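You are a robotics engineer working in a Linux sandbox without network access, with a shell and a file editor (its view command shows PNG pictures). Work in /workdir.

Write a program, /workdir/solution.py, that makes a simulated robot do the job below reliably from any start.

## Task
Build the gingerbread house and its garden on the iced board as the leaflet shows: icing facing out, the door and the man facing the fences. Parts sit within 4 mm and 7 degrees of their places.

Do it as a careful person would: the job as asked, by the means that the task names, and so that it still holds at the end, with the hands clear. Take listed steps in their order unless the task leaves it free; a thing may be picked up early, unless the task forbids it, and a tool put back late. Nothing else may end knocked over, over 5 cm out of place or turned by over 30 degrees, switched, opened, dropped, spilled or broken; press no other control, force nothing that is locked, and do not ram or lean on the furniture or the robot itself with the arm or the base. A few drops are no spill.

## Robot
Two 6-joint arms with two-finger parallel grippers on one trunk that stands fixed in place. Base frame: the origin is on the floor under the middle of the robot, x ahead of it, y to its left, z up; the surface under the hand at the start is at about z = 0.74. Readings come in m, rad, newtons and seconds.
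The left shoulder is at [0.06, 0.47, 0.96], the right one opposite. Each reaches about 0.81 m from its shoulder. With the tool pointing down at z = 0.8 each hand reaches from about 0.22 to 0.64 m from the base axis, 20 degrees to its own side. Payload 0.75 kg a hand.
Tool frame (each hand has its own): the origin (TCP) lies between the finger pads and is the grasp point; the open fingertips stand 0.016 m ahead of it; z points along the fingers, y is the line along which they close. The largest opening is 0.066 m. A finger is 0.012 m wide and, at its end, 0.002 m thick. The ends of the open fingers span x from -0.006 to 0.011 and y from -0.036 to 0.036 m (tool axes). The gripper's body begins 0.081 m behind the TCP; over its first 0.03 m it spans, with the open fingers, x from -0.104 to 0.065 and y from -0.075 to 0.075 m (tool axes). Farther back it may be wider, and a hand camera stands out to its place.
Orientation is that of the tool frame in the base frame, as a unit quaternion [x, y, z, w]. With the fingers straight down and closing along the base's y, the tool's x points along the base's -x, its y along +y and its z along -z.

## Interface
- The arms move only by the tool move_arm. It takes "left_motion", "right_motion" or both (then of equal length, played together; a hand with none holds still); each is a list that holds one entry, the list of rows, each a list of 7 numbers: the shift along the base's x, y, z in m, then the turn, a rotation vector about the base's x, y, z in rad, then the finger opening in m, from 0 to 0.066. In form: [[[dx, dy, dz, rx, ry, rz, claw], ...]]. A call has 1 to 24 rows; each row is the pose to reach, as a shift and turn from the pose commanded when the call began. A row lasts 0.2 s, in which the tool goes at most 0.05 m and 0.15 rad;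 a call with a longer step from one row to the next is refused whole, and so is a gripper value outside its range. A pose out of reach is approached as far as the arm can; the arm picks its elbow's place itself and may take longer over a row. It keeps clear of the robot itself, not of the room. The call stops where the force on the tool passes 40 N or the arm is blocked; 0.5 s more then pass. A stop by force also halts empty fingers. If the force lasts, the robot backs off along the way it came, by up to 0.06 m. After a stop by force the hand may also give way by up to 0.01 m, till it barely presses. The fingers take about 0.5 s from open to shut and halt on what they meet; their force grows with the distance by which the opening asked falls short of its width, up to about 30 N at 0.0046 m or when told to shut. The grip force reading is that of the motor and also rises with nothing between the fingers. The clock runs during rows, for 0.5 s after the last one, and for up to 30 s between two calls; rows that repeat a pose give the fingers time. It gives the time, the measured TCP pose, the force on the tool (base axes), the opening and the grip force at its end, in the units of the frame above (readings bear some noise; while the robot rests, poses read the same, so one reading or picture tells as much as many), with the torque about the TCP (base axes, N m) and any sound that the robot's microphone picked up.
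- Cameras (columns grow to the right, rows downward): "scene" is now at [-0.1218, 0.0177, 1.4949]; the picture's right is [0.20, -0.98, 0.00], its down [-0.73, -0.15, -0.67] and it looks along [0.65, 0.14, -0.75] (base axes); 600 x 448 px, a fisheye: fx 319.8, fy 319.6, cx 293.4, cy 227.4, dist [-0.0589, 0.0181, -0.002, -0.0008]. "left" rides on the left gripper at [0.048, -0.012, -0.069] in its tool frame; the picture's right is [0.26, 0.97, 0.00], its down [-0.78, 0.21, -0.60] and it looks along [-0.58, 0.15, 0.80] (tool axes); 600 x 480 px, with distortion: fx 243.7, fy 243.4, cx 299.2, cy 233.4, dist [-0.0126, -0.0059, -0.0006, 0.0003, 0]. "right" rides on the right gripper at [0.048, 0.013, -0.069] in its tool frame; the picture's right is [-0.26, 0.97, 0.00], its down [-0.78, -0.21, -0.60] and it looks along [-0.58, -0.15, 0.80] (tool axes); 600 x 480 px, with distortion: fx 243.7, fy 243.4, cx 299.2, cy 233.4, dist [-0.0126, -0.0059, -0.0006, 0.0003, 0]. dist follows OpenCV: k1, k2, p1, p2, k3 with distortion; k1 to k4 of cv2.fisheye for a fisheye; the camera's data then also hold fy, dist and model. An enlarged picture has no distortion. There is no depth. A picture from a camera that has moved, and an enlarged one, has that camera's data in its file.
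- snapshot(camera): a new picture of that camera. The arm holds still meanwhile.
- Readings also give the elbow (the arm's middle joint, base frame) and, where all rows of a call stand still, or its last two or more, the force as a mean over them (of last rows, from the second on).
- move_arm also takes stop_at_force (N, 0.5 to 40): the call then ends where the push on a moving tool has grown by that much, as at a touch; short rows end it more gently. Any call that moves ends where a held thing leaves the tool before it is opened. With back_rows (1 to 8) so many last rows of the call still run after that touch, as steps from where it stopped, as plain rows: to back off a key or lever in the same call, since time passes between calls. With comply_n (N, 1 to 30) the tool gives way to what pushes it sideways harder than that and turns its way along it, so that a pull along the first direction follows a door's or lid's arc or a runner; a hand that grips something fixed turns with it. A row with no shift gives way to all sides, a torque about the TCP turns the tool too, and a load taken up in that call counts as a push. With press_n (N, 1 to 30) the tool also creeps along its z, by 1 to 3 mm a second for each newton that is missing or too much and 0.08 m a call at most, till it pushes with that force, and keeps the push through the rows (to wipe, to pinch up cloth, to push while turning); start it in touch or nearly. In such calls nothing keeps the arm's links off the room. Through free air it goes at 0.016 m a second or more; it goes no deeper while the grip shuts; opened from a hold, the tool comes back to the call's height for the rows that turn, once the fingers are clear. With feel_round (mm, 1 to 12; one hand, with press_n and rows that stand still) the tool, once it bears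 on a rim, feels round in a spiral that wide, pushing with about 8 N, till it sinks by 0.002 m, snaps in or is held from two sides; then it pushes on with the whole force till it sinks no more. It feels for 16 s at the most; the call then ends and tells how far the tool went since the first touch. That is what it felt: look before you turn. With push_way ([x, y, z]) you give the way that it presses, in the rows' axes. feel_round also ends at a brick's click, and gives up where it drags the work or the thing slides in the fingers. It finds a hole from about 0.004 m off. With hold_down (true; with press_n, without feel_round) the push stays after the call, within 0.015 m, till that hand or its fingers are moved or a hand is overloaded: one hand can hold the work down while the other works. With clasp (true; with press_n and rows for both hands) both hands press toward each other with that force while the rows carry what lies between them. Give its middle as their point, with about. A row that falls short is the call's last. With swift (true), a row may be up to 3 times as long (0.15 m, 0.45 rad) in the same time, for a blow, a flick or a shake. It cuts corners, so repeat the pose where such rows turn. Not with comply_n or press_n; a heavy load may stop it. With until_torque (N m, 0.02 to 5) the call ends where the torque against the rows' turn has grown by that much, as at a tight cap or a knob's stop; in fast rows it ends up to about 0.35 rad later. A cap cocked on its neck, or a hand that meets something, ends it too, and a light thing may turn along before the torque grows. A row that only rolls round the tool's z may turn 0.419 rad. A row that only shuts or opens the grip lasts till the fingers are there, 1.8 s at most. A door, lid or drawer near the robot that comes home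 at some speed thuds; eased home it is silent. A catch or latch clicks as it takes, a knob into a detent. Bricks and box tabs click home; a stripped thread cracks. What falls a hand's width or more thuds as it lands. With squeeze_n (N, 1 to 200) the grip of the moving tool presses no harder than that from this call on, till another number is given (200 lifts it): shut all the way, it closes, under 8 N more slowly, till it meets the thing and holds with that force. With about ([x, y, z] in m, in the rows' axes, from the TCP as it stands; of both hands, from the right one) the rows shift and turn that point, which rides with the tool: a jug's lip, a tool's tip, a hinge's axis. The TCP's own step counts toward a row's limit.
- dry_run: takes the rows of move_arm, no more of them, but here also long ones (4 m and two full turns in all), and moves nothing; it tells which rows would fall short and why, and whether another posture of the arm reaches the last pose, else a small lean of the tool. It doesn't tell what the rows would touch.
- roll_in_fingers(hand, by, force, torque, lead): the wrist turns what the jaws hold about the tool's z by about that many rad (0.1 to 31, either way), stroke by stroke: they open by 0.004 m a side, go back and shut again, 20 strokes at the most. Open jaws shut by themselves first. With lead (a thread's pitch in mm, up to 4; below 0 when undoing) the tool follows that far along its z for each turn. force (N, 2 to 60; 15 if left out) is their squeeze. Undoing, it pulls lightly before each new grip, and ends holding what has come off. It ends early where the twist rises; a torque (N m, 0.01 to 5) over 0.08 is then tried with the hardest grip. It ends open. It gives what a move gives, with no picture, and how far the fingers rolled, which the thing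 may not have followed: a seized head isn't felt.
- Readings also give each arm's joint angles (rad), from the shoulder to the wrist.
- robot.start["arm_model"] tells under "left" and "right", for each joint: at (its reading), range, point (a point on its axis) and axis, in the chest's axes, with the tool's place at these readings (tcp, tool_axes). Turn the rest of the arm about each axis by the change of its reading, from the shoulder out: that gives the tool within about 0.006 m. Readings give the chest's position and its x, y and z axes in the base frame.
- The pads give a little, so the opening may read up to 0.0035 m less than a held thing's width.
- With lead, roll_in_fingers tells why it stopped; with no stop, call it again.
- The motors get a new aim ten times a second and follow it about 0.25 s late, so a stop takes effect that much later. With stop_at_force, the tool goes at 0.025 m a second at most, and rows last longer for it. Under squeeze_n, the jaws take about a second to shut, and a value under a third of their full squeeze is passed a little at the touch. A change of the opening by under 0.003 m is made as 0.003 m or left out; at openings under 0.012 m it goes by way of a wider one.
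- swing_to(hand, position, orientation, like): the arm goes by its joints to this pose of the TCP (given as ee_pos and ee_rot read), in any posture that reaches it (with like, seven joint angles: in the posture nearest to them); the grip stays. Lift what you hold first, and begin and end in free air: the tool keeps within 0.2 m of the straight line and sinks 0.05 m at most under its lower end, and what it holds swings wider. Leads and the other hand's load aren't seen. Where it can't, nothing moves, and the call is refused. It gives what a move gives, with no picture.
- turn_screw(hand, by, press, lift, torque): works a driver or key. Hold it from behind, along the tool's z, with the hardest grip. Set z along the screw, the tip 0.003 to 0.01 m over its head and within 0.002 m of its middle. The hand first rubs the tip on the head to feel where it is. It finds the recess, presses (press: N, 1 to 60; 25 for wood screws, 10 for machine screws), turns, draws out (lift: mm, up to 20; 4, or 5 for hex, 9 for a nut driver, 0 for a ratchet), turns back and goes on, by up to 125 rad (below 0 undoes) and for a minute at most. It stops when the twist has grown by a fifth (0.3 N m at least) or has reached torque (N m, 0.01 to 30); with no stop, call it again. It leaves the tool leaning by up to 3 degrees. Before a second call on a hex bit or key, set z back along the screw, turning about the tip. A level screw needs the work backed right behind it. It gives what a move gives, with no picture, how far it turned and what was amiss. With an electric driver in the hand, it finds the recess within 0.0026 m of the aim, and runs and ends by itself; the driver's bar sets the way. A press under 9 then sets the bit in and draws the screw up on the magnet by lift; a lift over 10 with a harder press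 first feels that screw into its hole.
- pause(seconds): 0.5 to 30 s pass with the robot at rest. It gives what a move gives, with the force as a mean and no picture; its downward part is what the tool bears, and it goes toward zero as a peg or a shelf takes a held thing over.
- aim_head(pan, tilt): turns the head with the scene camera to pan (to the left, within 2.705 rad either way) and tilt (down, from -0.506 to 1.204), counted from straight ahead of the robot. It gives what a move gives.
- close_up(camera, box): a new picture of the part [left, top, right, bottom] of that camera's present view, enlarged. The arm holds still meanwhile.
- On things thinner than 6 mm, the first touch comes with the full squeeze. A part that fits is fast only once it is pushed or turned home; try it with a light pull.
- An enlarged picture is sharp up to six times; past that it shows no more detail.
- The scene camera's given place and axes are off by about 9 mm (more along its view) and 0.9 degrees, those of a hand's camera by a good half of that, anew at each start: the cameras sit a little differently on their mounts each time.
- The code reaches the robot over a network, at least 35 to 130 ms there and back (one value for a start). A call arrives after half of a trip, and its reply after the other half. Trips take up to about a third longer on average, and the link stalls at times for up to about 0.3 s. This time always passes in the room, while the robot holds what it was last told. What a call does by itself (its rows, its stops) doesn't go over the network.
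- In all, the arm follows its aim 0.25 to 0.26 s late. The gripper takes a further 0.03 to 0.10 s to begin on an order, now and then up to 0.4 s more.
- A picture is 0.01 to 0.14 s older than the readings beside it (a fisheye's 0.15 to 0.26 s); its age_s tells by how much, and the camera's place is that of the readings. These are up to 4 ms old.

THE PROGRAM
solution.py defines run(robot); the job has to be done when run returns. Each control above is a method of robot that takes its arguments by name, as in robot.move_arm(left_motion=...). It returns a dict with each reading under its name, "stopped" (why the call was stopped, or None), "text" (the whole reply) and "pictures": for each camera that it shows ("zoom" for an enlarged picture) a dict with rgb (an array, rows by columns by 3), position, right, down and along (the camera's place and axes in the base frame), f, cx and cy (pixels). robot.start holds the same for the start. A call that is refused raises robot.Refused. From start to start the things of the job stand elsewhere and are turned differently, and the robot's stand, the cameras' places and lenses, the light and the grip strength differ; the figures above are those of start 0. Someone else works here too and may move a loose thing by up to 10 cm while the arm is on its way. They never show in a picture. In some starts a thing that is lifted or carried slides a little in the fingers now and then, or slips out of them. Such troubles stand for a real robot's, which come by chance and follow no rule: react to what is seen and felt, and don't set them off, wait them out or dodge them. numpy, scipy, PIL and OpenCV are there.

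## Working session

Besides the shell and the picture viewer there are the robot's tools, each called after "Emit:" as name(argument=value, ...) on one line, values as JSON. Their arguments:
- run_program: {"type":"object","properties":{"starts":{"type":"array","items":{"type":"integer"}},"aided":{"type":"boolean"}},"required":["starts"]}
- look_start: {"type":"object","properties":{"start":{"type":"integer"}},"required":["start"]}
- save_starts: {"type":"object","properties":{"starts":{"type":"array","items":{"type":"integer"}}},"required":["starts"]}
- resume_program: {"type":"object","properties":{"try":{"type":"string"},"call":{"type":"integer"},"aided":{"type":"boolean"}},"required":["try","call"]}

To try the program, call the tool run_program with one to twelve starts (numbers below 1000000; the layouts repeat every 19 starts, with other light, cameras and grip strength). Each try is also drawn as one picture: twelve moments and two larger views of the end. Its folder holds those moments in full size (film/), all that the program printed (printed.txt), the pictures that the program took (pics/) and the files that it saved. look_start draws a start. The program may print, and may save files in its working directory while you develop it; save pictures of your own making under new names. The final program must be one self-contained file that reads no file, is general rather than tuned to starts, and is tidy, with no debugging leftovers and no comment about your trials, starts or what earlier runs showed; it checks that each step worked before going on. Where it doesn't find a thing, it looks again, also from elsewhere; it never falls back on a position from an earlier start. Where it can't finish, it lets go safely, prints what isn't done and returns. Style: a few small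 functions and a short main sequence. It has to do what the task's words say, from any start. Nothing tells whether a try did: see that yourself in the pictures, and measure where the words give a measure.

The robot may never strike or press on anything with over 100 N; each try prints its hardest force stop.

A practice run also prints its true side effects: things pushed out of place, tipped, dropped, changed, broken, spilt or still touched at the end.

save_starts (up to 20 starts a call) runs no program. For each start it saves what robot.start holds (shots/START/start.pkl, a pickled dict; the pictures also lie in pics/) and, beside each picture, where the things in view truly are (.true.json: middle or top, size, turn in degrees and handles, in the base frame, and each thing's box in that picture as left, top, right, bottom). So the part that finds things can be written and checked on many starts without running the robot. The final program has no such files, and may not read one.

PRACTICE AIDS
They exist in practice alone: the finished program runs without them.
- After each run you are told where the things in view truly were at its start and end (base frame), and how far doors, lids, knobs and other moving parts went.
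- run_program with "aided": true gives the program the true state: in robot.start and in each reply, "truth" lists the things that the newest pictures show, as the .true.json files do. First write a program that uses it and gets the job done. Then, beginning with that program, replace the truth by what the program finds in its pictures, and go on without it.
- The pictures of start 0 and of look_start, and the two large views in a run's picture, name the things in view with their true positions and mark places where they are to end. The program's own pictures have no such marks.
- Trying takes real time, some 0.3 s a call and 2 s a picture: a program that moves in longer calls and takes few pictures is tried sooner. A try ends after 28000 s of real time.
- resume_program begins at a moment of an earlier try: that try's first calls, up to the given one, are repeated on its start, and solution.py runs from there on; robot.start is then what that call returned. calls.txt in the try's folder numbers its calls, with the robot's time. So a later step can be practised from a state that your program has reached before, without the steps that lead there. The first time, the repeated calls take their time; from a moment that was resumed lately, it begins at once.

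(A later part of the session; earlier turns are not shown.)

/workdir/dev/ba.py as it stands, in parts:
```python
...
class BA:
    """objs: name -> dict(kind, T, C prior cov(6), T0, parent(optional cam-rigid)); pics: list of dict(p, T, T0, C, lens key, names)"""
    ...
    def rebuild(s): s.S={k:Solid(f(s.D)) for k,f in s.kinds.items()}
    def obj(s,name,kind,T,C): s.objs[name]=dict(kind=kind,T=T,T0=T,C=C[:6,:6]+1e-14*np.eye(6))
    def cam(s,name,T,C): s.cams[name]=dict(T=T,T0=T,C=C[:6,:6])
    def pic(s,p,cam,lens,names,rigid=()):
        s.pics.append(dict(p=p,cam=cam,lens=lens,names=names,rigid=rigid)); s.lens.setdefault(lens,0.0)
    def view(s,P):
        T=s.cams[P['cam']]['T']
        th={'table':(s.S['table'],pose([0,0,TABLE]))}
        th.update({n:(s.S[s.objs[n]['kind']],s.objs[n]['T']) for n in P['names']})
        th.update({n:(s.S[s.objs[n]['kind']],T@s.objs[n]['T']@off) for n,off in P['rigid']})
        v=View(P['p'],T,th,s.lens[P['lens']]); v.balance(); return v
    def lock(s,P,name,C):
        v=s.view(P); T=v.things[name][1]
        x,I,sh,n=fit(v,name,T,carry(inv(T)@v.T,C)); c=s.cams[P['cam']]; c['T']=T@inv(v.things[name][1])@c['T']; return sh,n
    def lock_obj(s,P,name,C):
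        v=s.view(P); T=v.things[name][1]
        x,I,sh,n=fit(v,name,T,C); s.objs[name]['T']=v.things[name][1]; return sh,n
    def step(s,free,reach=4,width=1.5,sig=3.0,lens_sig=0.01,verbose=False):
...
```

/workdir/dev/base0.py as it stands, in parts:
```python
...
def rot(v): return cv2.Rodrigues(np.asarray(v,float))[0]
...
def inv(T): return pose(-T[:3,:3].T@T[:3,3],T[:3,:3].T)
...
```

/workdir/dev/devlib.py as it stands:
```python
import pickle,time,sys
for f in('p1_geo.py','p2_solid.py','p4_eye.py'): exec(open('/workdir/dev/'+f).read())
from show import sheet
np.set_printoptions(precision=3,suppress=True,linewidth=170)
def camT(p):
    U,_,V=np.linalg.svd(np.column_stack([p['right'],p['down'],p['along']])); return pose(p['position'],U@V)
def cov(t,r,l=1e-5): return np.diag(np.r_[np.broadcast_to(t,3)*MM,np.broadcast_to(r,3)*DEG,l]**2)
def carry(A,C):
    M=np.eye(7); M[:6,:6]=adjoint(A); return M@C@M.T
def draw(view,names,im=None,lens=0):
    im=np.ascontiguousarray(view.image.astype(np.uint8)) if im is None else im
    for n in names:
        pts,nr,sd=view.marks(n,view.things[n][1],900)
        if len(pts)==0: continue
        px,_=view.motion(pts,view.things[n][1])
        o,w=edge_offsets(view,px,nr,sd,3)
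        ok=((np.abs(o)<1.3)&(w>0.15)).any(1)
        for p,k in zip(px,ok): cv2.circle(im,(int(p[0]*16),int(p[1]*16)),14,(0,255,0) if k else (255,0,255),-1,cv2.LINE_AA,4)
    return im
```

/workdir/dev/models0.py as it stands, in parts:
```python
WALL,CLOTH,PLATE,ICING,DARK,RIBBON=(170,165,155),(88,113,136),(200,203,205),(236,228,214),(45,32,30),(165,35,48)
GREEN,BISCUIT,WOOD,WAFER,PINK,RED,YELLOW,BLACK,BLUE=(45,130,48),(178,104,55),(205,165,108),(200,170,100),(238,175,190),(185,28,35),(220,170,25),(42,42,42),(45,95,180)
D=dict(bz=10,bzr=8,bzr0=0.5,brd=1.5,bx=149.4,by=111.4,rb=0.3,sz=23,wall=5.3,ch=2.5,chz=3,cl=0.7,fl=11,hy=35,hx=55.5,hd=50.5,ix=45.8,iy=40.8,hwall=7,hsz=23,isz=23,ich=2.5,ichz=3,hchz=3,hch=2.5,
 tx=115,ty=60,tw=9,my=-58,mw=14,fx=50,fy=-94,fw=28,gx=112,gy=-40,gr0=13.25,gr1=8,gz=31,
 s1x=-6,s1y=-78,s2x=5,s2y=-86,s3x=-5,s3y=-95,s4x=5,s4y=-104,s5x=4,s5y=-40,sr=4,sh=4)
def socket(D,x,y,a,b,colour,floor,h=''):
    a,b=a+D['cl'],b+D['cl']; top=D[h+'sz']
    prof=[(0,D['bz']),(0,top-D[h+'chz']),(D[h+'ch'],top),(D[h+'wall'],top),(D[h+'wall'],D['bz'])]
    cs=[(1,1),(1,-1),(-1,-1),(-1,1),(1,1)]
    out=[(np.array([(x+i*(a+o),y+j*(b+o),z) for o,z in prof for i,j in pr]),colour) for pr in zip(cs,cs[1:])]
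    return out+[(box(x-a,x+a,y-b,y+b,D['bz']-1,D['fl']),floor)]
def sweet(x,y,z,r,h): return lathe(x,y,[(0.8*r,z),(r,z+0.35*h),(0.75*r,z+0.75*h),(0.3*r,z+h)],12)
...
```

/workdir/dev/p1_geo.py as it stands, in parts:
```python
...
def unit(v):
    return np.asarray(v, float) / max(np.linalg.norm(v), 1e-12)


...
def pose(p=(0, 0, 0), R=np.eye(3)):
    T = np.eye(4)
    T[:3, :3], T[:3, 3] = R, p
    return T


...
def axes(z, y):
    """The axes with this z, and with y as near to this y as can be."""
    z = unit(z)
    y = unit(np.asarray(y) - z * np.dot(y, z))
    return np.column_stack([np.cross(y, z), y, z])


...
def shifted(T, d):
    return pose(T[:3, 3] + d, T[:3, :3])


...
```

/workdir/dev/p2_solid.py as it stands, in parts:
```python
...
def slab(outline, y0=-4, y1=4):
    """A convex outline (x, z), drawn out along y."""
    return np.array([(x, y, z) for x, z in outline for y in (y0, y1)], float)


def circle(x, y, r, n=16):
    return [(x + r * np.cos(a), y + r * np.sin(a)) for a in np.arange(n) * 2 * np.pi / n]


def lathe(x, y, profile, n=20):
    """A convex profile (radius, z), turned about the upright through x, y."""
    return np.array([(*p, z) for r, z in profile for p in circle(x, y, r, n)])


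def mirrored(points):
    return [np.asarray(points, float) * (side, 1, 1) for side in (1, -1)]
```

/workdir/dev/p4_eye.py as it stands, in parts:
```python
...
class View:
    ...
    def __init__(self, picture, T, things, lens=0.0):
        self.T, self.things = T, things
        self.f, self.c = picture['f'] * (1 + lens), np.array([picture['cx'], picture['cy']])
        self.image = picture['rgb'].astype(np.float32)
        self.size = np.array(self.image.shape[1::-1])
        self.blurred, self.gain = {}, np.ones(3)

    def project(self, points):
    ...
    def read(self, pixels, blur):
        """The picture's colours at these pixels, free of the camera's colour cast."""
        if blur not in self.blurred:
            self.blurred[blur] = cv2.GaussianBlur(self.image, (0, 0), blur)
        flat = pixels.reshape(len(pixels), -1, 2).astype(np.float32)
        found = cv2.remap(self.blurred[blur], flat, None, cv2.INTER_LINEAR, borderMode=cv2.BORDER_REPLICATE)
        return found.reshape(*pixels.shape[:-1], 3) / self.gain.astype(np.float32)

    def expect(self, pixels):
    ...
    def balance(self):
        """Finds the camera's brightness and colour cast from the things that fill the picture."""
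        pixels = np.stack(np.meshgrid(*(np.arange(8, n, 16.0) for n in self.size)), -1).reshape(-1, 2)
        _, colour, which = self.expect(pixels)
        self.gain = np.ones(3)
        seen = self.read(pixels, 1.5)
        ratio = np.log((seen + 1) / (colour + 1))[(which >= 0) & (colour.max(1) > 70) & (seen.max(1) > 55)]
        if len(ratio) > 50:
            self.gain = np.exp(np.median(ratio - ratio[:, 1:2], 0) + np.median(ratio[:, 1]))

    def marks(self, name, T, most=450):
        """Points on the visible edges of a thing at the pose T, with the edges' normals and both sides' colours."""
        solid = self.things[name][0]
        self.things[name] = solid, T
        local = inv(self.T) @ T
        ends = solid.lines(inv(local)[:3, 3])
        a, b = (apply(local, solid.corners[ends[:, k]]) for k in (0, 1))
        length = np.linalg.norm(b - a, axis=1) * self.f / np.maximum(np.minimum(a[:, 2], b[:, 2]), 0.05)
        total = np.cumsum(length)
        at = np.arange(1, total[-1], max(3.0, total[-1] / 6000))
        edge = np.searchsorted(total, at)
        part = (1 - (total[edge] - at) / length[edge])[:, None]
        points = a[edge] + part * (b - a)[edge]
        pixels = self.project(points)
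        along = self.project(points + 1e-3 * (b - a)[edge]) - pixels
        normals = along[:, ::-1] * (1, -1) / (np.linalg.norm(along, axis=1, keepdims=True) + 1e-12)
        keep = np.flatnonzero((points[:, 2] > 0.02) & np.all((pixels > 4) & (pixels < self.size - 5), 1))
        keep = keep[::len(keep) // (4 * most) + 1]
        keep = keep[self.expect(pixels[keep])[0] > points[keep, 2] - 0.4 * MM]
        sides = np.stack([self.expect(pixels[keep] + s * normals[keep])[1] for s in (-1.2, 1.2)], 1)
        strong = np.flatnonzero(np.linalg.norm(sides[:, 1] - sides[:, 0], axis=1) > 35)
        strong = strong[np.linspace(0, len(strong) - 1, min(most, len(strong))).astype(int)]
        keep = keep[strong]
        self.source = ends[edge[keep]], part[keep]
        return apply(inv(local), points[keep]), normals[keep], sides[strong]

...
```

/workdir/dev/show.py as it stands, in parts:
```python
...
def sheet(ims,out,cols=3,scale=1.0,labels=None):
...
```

View /workdir/pics/m.png

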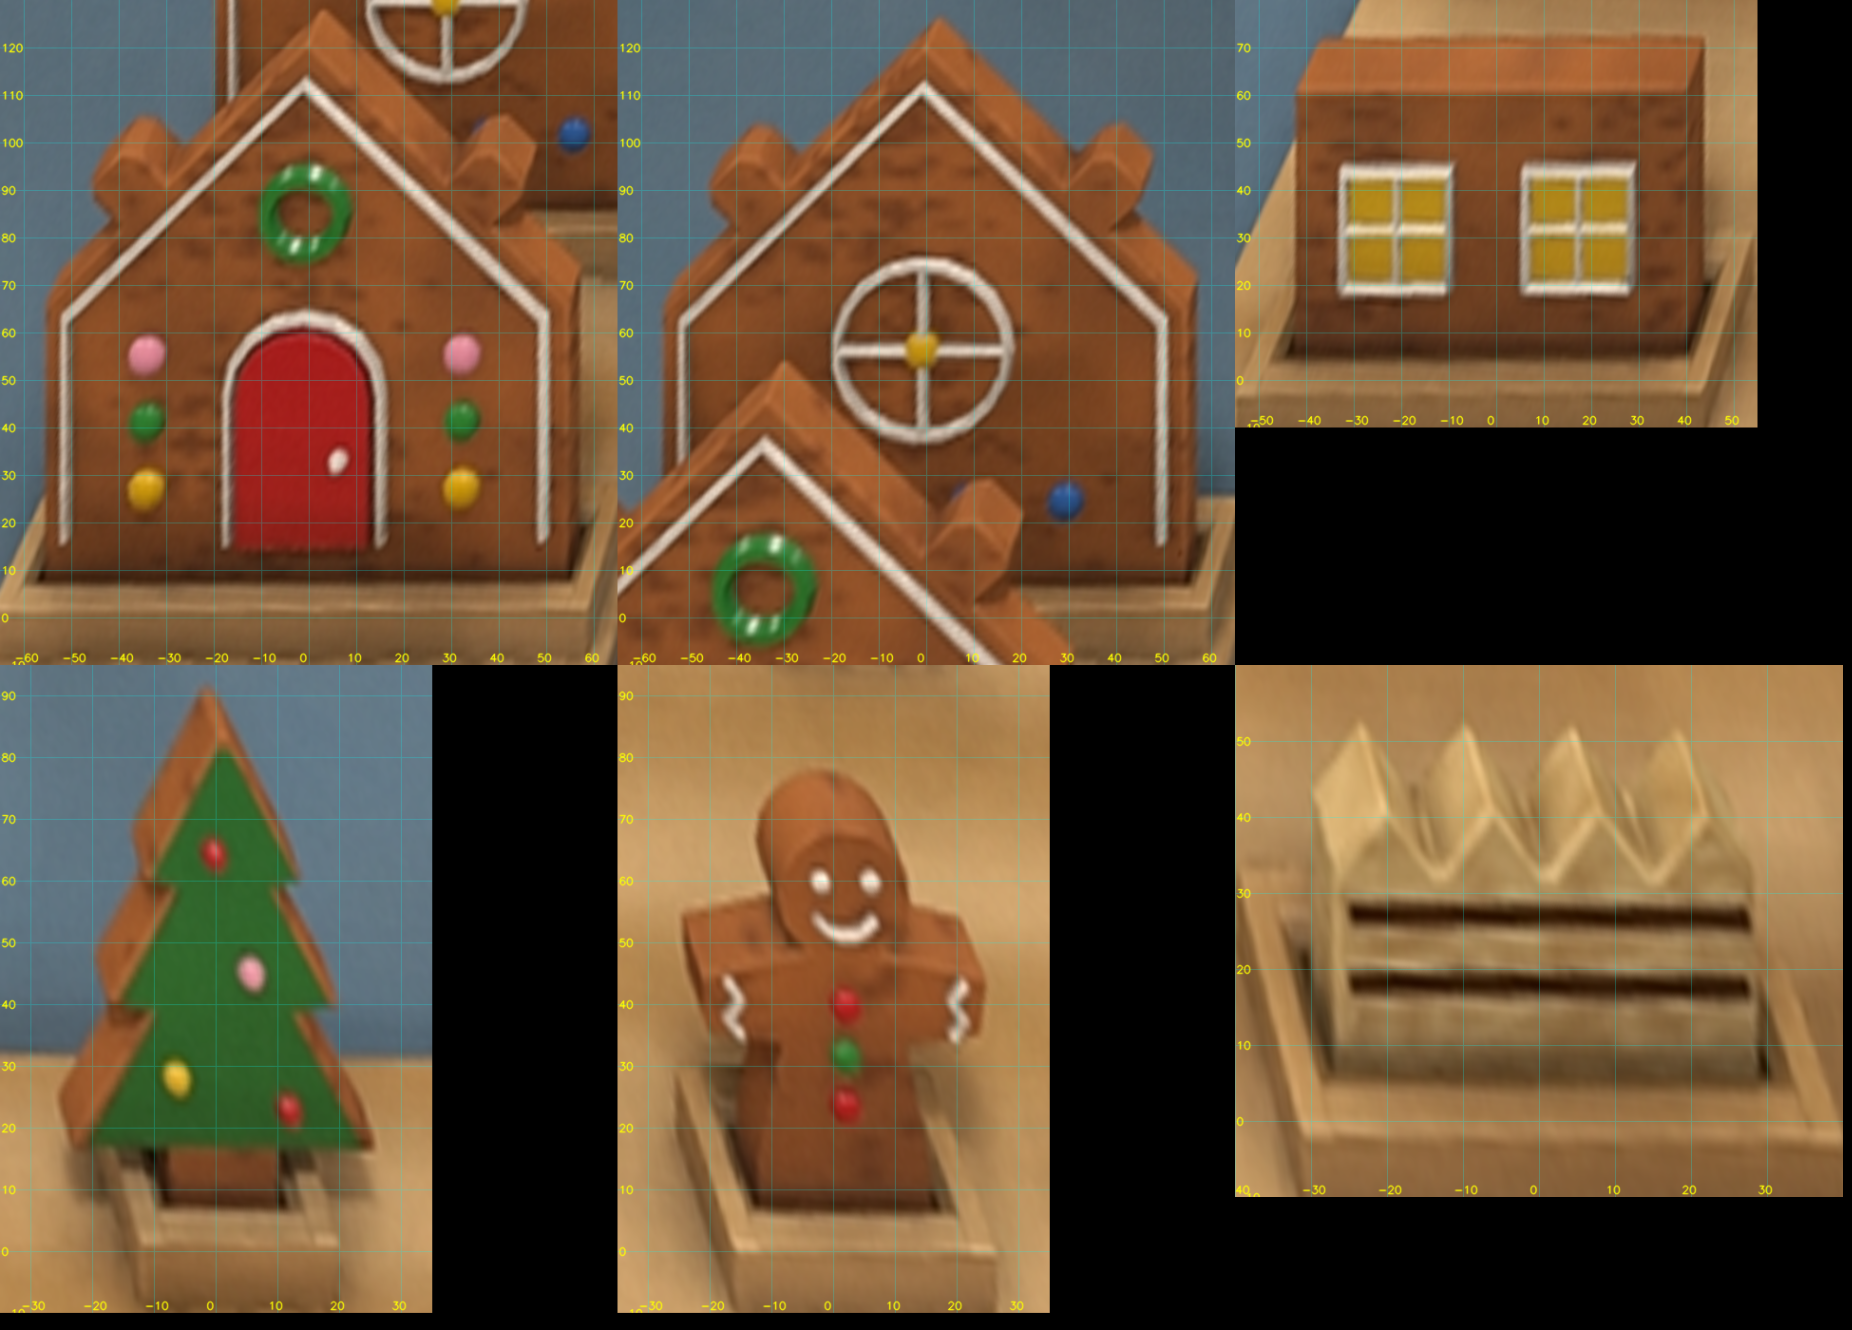

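```bash
cd /workdir/dev && cat >> models0.py <<'E'
D.update(bz=12,bzr=10,bzr0=1.5,bx=149.7,by=111.7,sz=24.5,wall=5.5,chz=2.4,cl=0.5,fl=12.5,hx=55,hd=50,ix=46.5,iy=41.5,hsz=26.7,isz=26.9,ichz=2.6,hchz=2.6,gr0=13.8,gz=31,sh=2)
D.update(Ge=66,Ga=121,Gw=55,Gt=4,pu=47,pb=6.5,pt=4.5,pl=11,pm=6,Gi=50.5,Gie=64,Gia=113,Gi0=17,tr=1.3,dr=13.5,dz=47,d0=16,dR=16,wz=86,wR=8,wr=2,cx=33.5,cz=28,cd=14,cr=3.8,oz=57,oR=18,bz_=25,
 Sw=41,Sh=63,Sx=19,Sz=33,Sa=11,Sb=12.5,
 t0=9,tz0=17,t1=25,t2=11,tz1=40,t3=19,t4=8,tz2=60,t5=13,tz3=84,ti=1.6,
 m0=14,mz0=8,m1=10.5,mz1=35,m2=11,mz2=47,ma=23,maz0=35,maz1=46,ma1=22,mh=58.5,mr=10.5,mb=24,mbd=8.2,
 Fw=28,Fz=32,Ft=42,Fs=18.5,Fs2=28,Fh=1.2,Fx=26,
 Rx=47.5,Ry=66,Rt=8,Rh=46,Ra=7,Rb=5.5,Mr=9.5,Mz=28,Mc=2,Rsx=34,Rsy=10.5,Rsd=21,Rsr=3.3,
 Wbz=10.5,Wsz=22.5,Wch=2.5,Wchz=2.4,Wwall=5.5,Wx=66,Wy=125,W0=-105,W1=-35,W2=35,W3=105,Tx=88,Ty=110,Tt=42,Tty=85,Tf=42,Tfy=-85,Th=62,Thy=0,Thr=7.5,Thz=27.5,
 Lr=11.3,Lb=12,Lbh=2.2,Lc=63.5,Ls=2.3,Cr=6.5,Cl=63,Kx=13,Ky=48,Kz=4,Kv=42,Kt=3,Kh=16,Kh0=10,Kg=8)
def tube(path,r,y=-4):
    out=[]
    for a,b in zip(path,path[1:]):
        a,b=np.array(a,float),np.array(b,float); n=unit(b-a)[::-1]*(1,-1)
        out.append((np.array([(*(p+s*r*n)[:1],y-h*r,(p+s*r*n)[1]) for p in(a,b) for s,h in((1,0),(1,0.5),(0.45,1.1),(-0.45,1.1),(-1,0.5),(-1,0))]),ICING))
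    return out
def stud(x,z,r,colour,y=-4): return (np.array([(p[0],y-p[2],p[1]) for p in sweet(x,z,0,r,0.5*r)]),colour)
def arc(x,z,r,a0,a1,n): return [(x+r*np.cos(a*DEG),z+r*np.sin(a*DEG)) for a in np.linspace(a0,a1,n+1)]
def gable(D):
    t=D['Gt']
    P=[(slab([(-D['Gw'],0),(D['Gw'],0),(D['Gw'],D['Ge']),(0,D['Ga']),(-D['Gw'],D['Ge'])],-t,t),BISCUIT)]
    u=unit([D['Gw'],D['Ge']-D['Ga']]); n=np.array([-u[1],u[0]]); c=np.array([0,D['Ga']])+D['pu']*u
    peg=slab([c+s*w*u+h*n for w,h in((D['pb'],-1),(D['pb'],D['pm']),(D['pt'],D['pl'])) for s in(1,-1)],-t,t)
    P+=[(p,BISCUIT) for p in mirrored(peg)]
    return P+tube([(-D['Gi'],D['Gi0']),(-D['Gi'],D['Gie']),(0,D['Gia']),(D['Gi'],D['Gie']),(D['Gi'],D['Gi0'])],D['tr'])
def door(D):
    P=gable(D)+[(slab([(D['dr'],D['d0']),*arc(0,D['dz'],D['dr'],0,180,8),(-D['dr'],D['d0'])],-4.6,-3.9),RED)]
    P+=tube([(D['dR'],D['Gi0']),*arc(0,D['dz'],D['dR'],0,180,8),(-D['dR'],D['Gi0'])],D['tr'])
    P+=[(p,GREEN) for p,_ in tube(arc(0,D['wz'],D['wR'],0,360,10),D['wr'])]
    return P+[stud(s*D['cx'],D['cz']+k*D['cd'],D['cr'],c) for s in(1,-1) for k,c in enumerate((YELLOW,GREEN,PINK))]
def window(D):
    P=gable(D)+tube(arc(0,D['oz'],D['oR'],0,360,16),D['tr'])+tube([(-D['oR'],D['oz']),(D['oR'],D['oz'])],1.1)+tube([(0,D['oz']-D['oR']),(0,D['oz']+D['oR'])],1.1)
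    return P+[stud(0,D['oz'],3.6,YELLOW)]+[stud(x,D['bz_'],D['cr'],BLUE) for x in(-30,-10,10,30)]
def side(D):
    P=[(box(-D['Sw'],D['Sw'],-4,4,0,D['Sh']),BISCUIT)]
    for x in(-D['Sx'],D['Sx']):
        a,b,z=D['Sa'],D['Sb'],D['Sz']
        P+=[(box(x-a,x+a,-4.3,-3.9,z-b,z+b),YELLOW)]
        for k in(-1,0,1): P+=tube([(x-a,z+k*b),(x+a,z+k*b)],1.0)+tube([(x+k*a,z-b),(x+k*a,z+b)],1.0)
    return P
def sym(o): return [(s*x,z) for x,z in o for s in(1,-1)]
def tree(D):
    tiers=[[(D['t1'],D['tz0']),(D['t2'],D['tz1'])],[(D['t3'],D['tz1']),(D['t4'],D['tz2'])],[(D['t5'],D['tz2']),(0.3,D['tz3'])]]
    P=[(slab(sym([(D['t0'],0),(D['t0'],D['tz0'])])),BISCUIT)]+[(slab(sym(t)),BISCUIT) for t in tiers]
    P+=[(slab(sym([(max(x-D['ti'],0.1),z-(x<1)*3) for x,z in t]),-4.3,-3.9),(50,125,50)) for t in tiers]
    return P+[stud(x,z,2.3,c,-4.3) for x,z,c in((-1,65,RED),(5,46,PINK),(-7,29,YELLOW),(11,24,RED))]
def man(D):
    P=[(slab(sym([(D['m0'],0),(D['m0'],D['mz0']),(D['m1'],D['mz1'])])),BISCUIT),(slab(sym([(D['m1'],D['mz1']),(D['ma1'],D['maz0']),(D['ma'],D['maz1']),(D['m2'],D['mz2']),(4,D['mz2']+2)])),BISCUIT),(slab(circle(0,D['mh'],D['mr'])),BISCUIT)]
    return P+[stud(0,D['mb']+k*D['mbd'],2.5,c) for k,c in enumerate((RED,GREEN,RED))]+[stud(x,D['mh']+2.3,1.6,ICING) for x in(-4,4)]+tube(arc(0,D['mh']-1,5.5,205,335,3),1.0)
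def fence(D):
    w=D['Fw']; P=[(box(-w,w,-4,4,0,D['Fz']),WAFER)]
    P+=[(slab([(x-w/4,D['Fz']),(x+w/4,D['Fz']),(x,D['Ft'])]),WAFER) for x in np.array([-3,-1,1,3])*w/4]
    return P+[(box(-D['Fx'],D['Fx'],-4.2,4.2,z-D['Fh'],z+D['Fh']),(80,45,25)) for z in(D['Fs'],D['Fs2'])]
def roof(D):
    x,y,t,h,a,b=(D[k] for k in('Rx','Ry','Rt','Rh','Ra','Rb'))
    P=[(p,BISCUIT) for p in mirrored(box(a,x,-y,y,0,t))+[box(-a,a,y0,y1,0,t) for y0,y1 in((-y,-h-b),(b-h,h-b),(h+b,y))]]
    P+=[(lathe(0,0,[(D['Mr'],t),(D['Mr'],D['Mz']-D['Mc']),(D['Mr']-D['Mc'],D['Mz'])]),PINK)]
    return P+[(sweet(s*D['Rsx'],s*(2.5-k)*D['Rsd'],t,D['Rsr'],2),(YELLOW,GREEN,RED)[k%3]) for s in(1,-1) for k in range(6)]
def wsock(D,x,y,a): return socket(dict(cl=D['cl'],bz=D['Wbz'],sz=D['Wsz'],ch=D['Wch'],chz=D['Wchz'],wall=D['Wwall'],fl=D['Wbz']+0.5),x,y,a,4,WOOD,(110,80,50))
def wstand(D): return [(box(-D['Wx'],D['Wx'],-D['Wy'],D['Wy'],0,D['Wbz']),WOOD)]+[p for k,a in enumerate((41,41,55,55)) for p in wsock(D,0,D[f'W{k}'],a)]
def tstand(D):
    P=[(box(-D['Tx'],D['Tx'],-D['Ty'],D['Ty'],0,D['Wbz']),WOOD)]+wsock(D,0,0,14)
    for s in(1,-1): P+=wsock(D,s*D['Tt'],D['Tty'],9)+wsock(D,s*D['Tf'],D['Tfy'],28)+[(lathe(s*D['Th'],D['Thy'],[(D['Thr'],D['Wbz']),(D['Thr'],D['Thz'])]),WOOD)]
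    return P
def lolly(D,c):
    r=D['Lr']
    return [(lathe(0,0,[(r*np.cos(a),D['Lc']+r*np.sin(a)) for a in np.linspace(-80,80,9)*DEG],16),c),(lathe(0,0,[(D['Lb'],D['Lc']-D['Lbh']),(D['Lb'],D['Lc']+D['Lbh'])],16),c),(lathe(0,0,[(0.5*D['Ls'],0),(D['Ls'],1.8),(D['Ls'],D['Lc'])],12),ICING)]
def candy(D): return [(lathe(0,0,[(D['Cr'],-D['Cl']),(D['Cr'],D['Cl'])]),(225,150,150))]
def rest(D):
    return [(box(-D['Kx'],D['Kx'],-D['Ky'],D['Ky'],0,D['Kz']),WOOD)]+[(p,WOOD) for y in(-D['Kv'],D['Kv']) for p in mirrored(slab([(0,0),(D['Kx'],0),(D['Kx'],D['Kh']),(D['Kg'],D['Kh']),(0,D['Kh0'])],y-D['Kt'],y+D['Kt']))]
KINDS=dict(table=table,board=board,door=door,window=window,side=side,tree=tree,man=man,fence=fence,roof=roof,wstand=wstand,tstand=tstand,red=lambda D:lolly(D,RED),yellow=lambda D:lolly(D,YELLOW),candy=candy,rest=rest)
E
cat > t4.py <<'E'
exec(open('/workdir/dev/ba.py').read()); exec(open('/workdir/dev/models0.py').read())
L=pickle.load(open('/workdir/runs/005_start18/log.pkl','rb'))
_,cams,lens=pickle.load(open('ba2.pkl','rb'))
b=BA(D,KINDS)
def at(x,y,z,yaw): return pose([x,y,z],rot(Z*yaw*DEG))
flat=cov([1,1,0.02],[0.02,0.02,1]); stood=cov([1,1,0.05],[2,0.1,1])
b.obj('board','board',at(0.392,0.028,TABLE,-90),cov([.3,.3,.01],0.01))
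b.obj('wstand','wstand',at(0.421,0.287,TABLE,-89),flat); b.obj('tstand','tstand',at(0.4,-0.248,TABLE,-88),flat)
for n,k,x,y,a in(('door','door',0.456,0.287,-89),('window','window',0.526,0.289,-89),('s1','side',0.316,0.285,-89),('s2','side',0.386,0.286,-89),('t1','tree',0.484,-0.204,-88),('t2','tree',0.487,-0.288,-88),('man','man',0.4,-0.248,-88),('f1','fence',0.314,-0.209,-88),('f2','fence',0.317,-0.293,-88)):
    b.obj(n,k,at(x,y,0.751,a),stood)
b.obj('r1','roof',at(0.307,0.509,TABLE,115),flat); b.obj('r2','roof',at(0.555,0.554,TABLE,172),flat)
b.obj('rest','rest',at(0.552,-0.375,TABLE,-82),flat); b.obj('candy','candy',at(0.552,-0.375,0.7585,-82)@pose(R=rot(X*np.pi/2)),cov(0.5,1))
def lol(c,h): 
    d=unit(np.array(h)-c); return pose(np.array(c)-0.0375*d,axes(d,Z))
names=list(b.objs)
b.cam('scene',shifted(cams[1]['T'],0.002*Z),cov(10,2)); b.lens['scene']=lens['scene']
for i in range(1,7): b.pic(L[i]['pic'],'scene','scene',names)
main={'board':'board','walls':'wstand','trim':'tstand','candy':'rest'}
for i in [7,8,9,10,11,12,13,14,15,16,17,18,21,22,23,24,25,26,27,28]:
    p=L[i]['pic']; b.cam(i,camT(p),cov(10,3)); b.pic(p,i,L[i]['cam'],names)
    n=main.get(L[i]['tag']) or ('r1' if i<17 else 'r2')
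    if i in cams: b.cams[i]['T']=shifted(cams[i]['T'],0.002*Z)
    else:
        ref=9 if L[i]['cam']=='left' else 21
        b.cams[i]['T']=camT(p)@inv(cams[ref]['T0'])@cams[ref]['T']
        if i==25: n='man'
        if i==13: n='door'
        print(i,n,np.round(b.lock(b.pics[-1],n,cov(6,2)),2),end='; ')
b.step([],6,3); b.step([],5,2)
pickle.dump((b.D,b.objs,b.cams,b.lens,b.pics),open('ba4.pkl','wb'))
sheet([draw(b.view(P),names) for P in b.pics if P['cam'] in (12,13,15,16,23,25,27,28,26)],'/workdir/pics/m.png',3,1.0)
E
timeout 400 python3 t4.py
```

```text
13 door [  0.65 450.  ]; 14 wstand [  0.48 344.  ]; 15 r1 [  0.56 450.  ]; 16 r1 [  0.55 431.  ]; 17 r2 [  0.58 450.  ]; 18 r2 [  0.56 450.  ]; 23 tstand [  0.66 322.  ]; 24 tstand [  0.53 450.  ]; 25 man [  0.46 450.  ]; 26 tstand [  0.19 305.  ]; 27 rest [  0.45 293.  ]; 28 rest [  0.12 219.  ]; board:0.74/0.47 tstand:0.59/0.57 wstand:0.57/0.64 door:0.59/0.64 window:0.75/0.64 side:0.63/0.63 roof:0.57/0.46 tree:0.51/0.62 man:0.50/0.65 fence:0.58/0.68 rest:0.53/0.58 candy:0.26/0.62
board:0.76/0.46 tstand:0.62/0.59 wstand:0.61/0.65 door:0.61/0.64 window:0.78/0.65 side:0.64/0.61 roof:0.59/0.47 tree:0.58/0.62 man:0.60/0.63 fence:0.59/0.73 rest:0.64/0.48 candy:0.29/0.56
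```

View /workdir/pics/m.png

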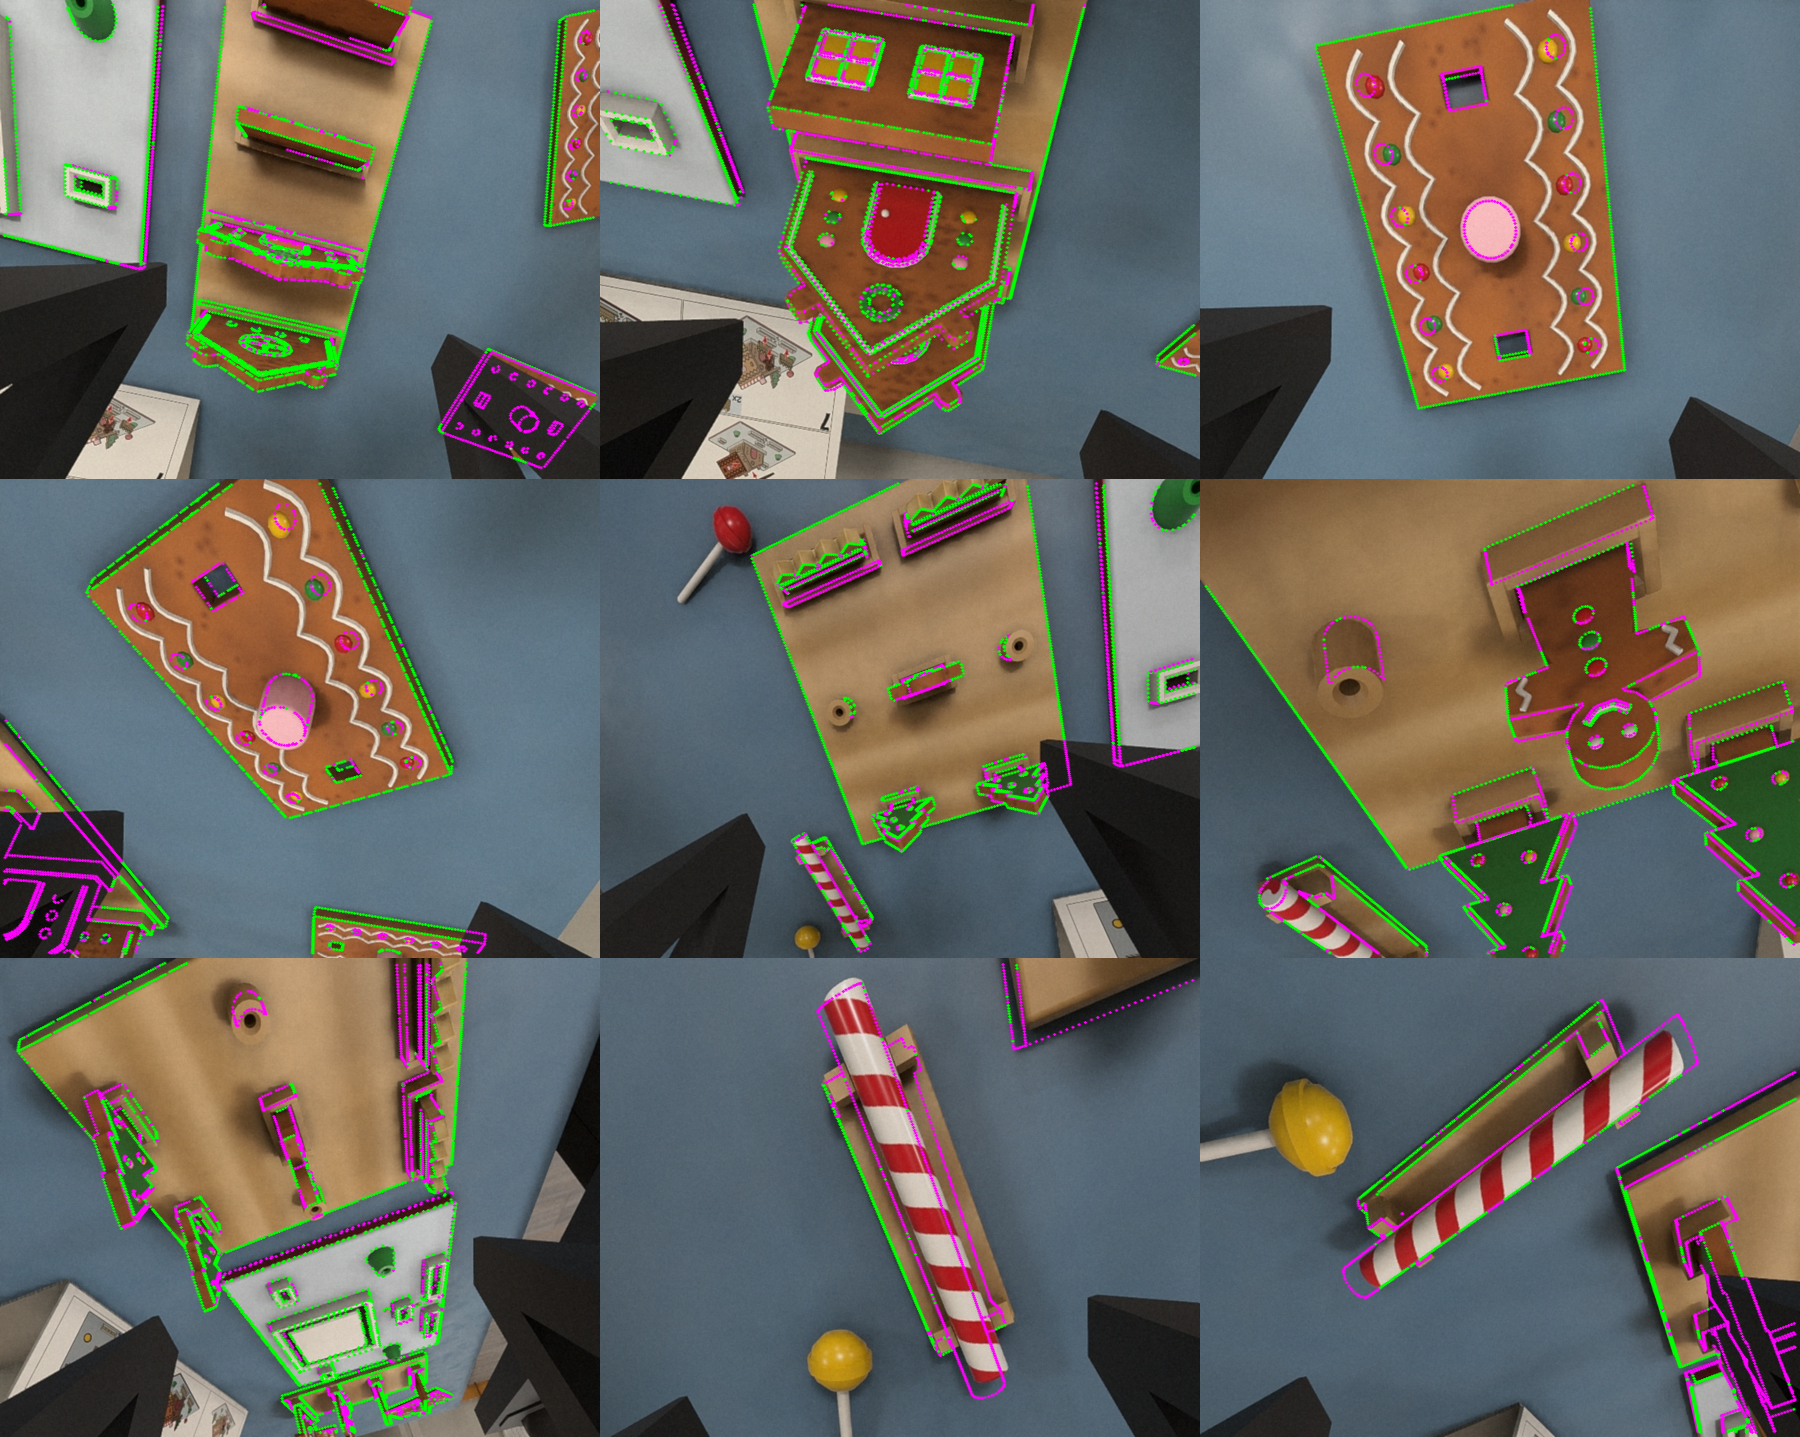

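```bash
cd /workdir/dev && python3 - <<'E'
s=open('p4_eye.py').read()
s=s.replace('''        self.blurred, self.gain = {}, np.ones(3)
''','''        self.blurred, self.gain, self.stripes = {}, np.ones(3), False
''')
s=s.replace('''        return found.reshape(*pixels.shape[:-1], 3) / self.gain.astype(np.float32)
''','''        found = found.reshape(*pixels.shape[:-1], 3) / self.gain.astype(np.float32)
        if self.stripes:  # red counts as white
            found[..., 1:] += np.clip(found @ np.float32([1, -3, 2]), 0, np.maximum(found[..., 0] - found[..., 1], 0))[..., None]
        return found
''')
s=s.replace('''        self.things[name] = solid, T
''','''        self.things[name], self.stripes = (solid, T), name.startswith('candy')
''')
s=s.replace("self.gain = np.ones(3)\n        seen","self.gain, self.stripes = np.ones(3), False\n        seen")
open('p4_eye.py','w').write(s)
s=open('models0.py').read()
s=s.replace("(225,150,150)","(215,208,200)")
open('models0.py','w').write(s)
E
cat > t5.py <<'E'
exec(open('/workdir/dev/ba.py').read()); exec(open('/workdir/dev/models0.py').read())
L=pickle.load(open('/workdir/runs/005_start18/log.pkl','rb'))
b=BA(D,KINDS); _,b.objs,b.cams,b.lens,b.pics=pickle.load(open('ba4.pkl','rb'))
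D.update(Kx=15.5,Ky=48,Kg=9,Rsy=0,Mc=1.2); b.D0=dict(D); b.rebuild()
names=b.pics[0]['names']
def lol(c,az): 
    d=np.array([np.cos(az*DEG)*0.988,np.sin(az*DEG)*0.988,0.155]); return pose(np.array(c)-0.0375*d,axes(d,Z))
for n,c in(('red',(0.285,-0.368,0.748)),('yellow',(0.62,-0.427,0.748))):
    best=[]
    P=b.pics[3] if n=='red' else b.pics[6]
    names.append(n)
    for az in range(0,360,15):
        b.obj(n,n,lol(c,az),cov([1,.3,1],[.5,5,1])); sh,_=b.lock_obj(P,n,cov([2,.3,2],[.5,8,1])); best.append((sh,az,b.objs[n]['T']))
    sh,az,T=max(best,key=lambda x:x[0]); print(n,sh,az); b.obj(n,n,T,cov([1,1,1],[2,5,1]))
for P in b.pics:
    if P['cam'] in(27,28):
        p=P['p']; b.cams[P['cam']]['T']=camT(p)@inv(b.cams[23]['T0'])@b.cams[23]['T']; print(b.lock(P,'candy',cov(5,1.5)))
p=L[29]['pic']; b.cam(29,camT(p),cov(10,3)); b.pic(p,29,'right',names); b.cams[29]['T']=camT(p)@inv(b.cams[23]['T0'])@b.cams[23]['T']; print(b.lock(b.pics[-1],'red',cov(5,1.5)))
fixed=('ch','hch','ich','brd','rb','hy','hx','hd','tx','ty','my','fx','fy','gx','gy','fw','mw','tw','Wch','Rsy','Gw','Sw','Fw','Rx','Ry','Cl','Wx','Wy','Tx','Ty','m0','t0','mz0','Kh0')
free=[k for k in D if k not in fixed]
b.step([],8,4)
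for r,w in((8,4),(6,3),(5,2),(4,1.5),(4,1),(3,0.8)): b.step(free,r,w,verbose=w<0.9)
pickle.dump((b.D,b.objs,b.cams,b.lens,b.pics),open('ba5.pkl','wb'))
sheet([draw(b.view(P),names) for P in b.pics if P['cam'] in (13,15,25,27,28,29)],'/workdir/pics/m.png',3,1.0)
E
timeout 550 python3 t5.py
```

```text
red 0.0 0
yellow 0.0 0
(np.float64(0.926605504587156), 327)
(np.float64(0.6105919003115264), 321)
(np.float64(0.023952095808383235), 334)
board:0.75/0.47 tstand:0.61/0.58 wstand:0.61/0.66 door:0.60/0.64 window:0.78/0.65 side:0.65/0.62 roof:0.59/0.47 tree:0.59/0.63 man:0.60/0.65 fence:0.65/0.67 rest:0.62/0.59 candy:0.62/0.56 red:0.02/0.70 yellow:0.14/0.59
board:0.77/0.46 tstand:0.71/0.50 wstand:0.68/0.53 door:0.64/0.61 window:0.84/0.61 side:0.72/0.58 roof:0.76/0.39 tree:0.62/0.56 man:0.67/0.61 fence:0.76/0.53 rest:0.70/0.50 candy:0.65/0.55 red:0.02/0.74 yellow:0.15/0.60
board:0.80/0.44 tstand:0.74/0.54 wstand:0.71/0.55 door:0.64/0.61 window:0.84/0.61 side:0.72/0.58 roof:0.82/0.38 tree:0.63/0.55 man:0.68/0.62 fence:0.73/0.53 rest:0.77/0.51 candy:0.66/0.55 red:0.02/0.55 yellow:0.16/0.51
board:0.80/0.44 tstand:0.74/0.51 wstand:0.71/0.52 door:0.66/0.61 window:0.85/0.61 side:0.72/0.58 roof:0.82/0.37 tree:0.63/0.54 man:0.67/0.60 fence:0.74/0.45 rest:0.78/0.49 candy:0.68/0.53 red:0.03/0.62 yellow:0.16/0.50
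board:0.80/0.45 tstand:0.75/0.47 wstand:0.71/0.50 door:0.66/0.59 window:0.85/0.61 side:0.71/0.58 roof:0.82/0.37 tree:0.62/0.54 man:0.68/0.58 fence:0.75/0.42 rest:0.79/0.48 candy:0.68/0.52 red:0.03/0.63 yellow:0.17/0.51
board:0.80/0.44 tstand:0.74/0.46 wstand:0.71/0.50 door:0.65/0.56 window:0.85/0.61 side:0.71/0.58 roof:0.82/0.38 tree:0.63/0.53 man:0.67/0.56 fence:0.73/0.45 rest:0.77/0.43 candy:0.68/0.51 red:0.02/0.50 yellow:0.16/0.53
board:0.79/0.44 tstand:0.74/0.47 wstand:0.72/0.51 door:0.64/0.55 window:0.84/0.60 side:0.72/0.58 roof:0.81/0.37 tree:0.63/0.54 man:0.68/0.54 fence:0.70/0.46 rest:0.77/0.42 candy:0.66/0.50 red:0.03/0.55 yellow:0.12/0.64
bz=11.62 bzr=9.53 bzr0=-0.28(±0.2) bx=149.85 by=111.80 sz=24.43 wall=5.50 chz=2.33 cl=0.48 fl=12.54 ix=46.55 iy=41.57 hwall=7.03 hsz=26.52 isz=26.75 ichz=2.58(±0.2) hchz=2.57 gr0=13.61 gr1=7.91(±0.2) gz=30.59(±0.4) s1x=-6.01(±0.2) s1y=-78.03(±0.2) s2x=5.07(±0.2) s2y=-86.07(±0.2) s3x=-4.97(±0.2) s3y=-95.05(±0.2) s4x=5.03(±0.2) s4y=-104.03(±0.2) s5x=4.02(±0.2) s5y=-40.02(±0.2) sr=4.06 sh=2.46(±0.5) Ge=65.24 Ga=120.14 Gt=4.09 pu=48.03 pb=6.42 pt=4.80(±0.2) pl=11.66 pm=7.95(±0.5) Gi=50.30 Gie=63.91 Gia=113.15 Gi0=17.71(±0.3) tr=1.27 dr=15.17(±0.2) dz=47.97 d0=17.15(±0.4) dR=16.18 wz=86.26 wR=8.01 wr=1.79 cx=32.97 cz=28.53(±0.2) cd=14.10(±0.2) cr=3.89 oz=58.08 oR=18.12 bz_=26.39(±0.2) Sh=62.32 Sx=19.13 Sz=34.55 Sa=11.00 Sb=12.08 tz0=17.48 t1=23.90 t2=11.18 tz1=39.75 t3=18.56 t4=7.48 tz2=60.19 t5=12.72 tz3=85.63(±0.2) ti=1.10 m1=10.99 mz1=34.78(±0.5) m2=11.00(±3.0) mz2=46.28 ma=23.01 maz0=34.44 maz1=44.15 ma1=21.77 mh=57.77 mr=10.70 mb=24.30(±0.2) mbd=8.10 Fz=29.70 Ft=41.48(±0.2) Fs=18.89 Fs2=28.22 Fh=1.94 Fx=26.43 Rt=7.14 Rh=46.08 Ra=7.83 Rb=4.92 Mr=10.89 Mz=25.82 Mc=-0.01 Rsx=31.04 Rsd=20.62 Rsr=3.46 Wbz=9.50 Wsz=21.25 Wchz=8.31(±0.3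) Wwall=6.51 W0=-104.92 W1=-34.78 W2=35.04 W3=105.39 Tt=42.13 Tty=85.60 Tf=42.18 Tfy=-84.98 Th=64.31 Thy=0.39 Thr=8.89 Thz=25.87 Lr=11.42(±2.8) Lb=12.31(±2.7) Lbh=2.25(±2.9) Lc=63.45(±2.9) Ls=2.22 Cr=6.53 Kx=16.05 Ky=51.40 Kz=3.98 Kv=44.92 Kt=4.16 Kh=13.04 Kg=6.58(±0.8)
lens {'scene': -0.0002, 'left': 0.0005, 'right': -0.0005}
```

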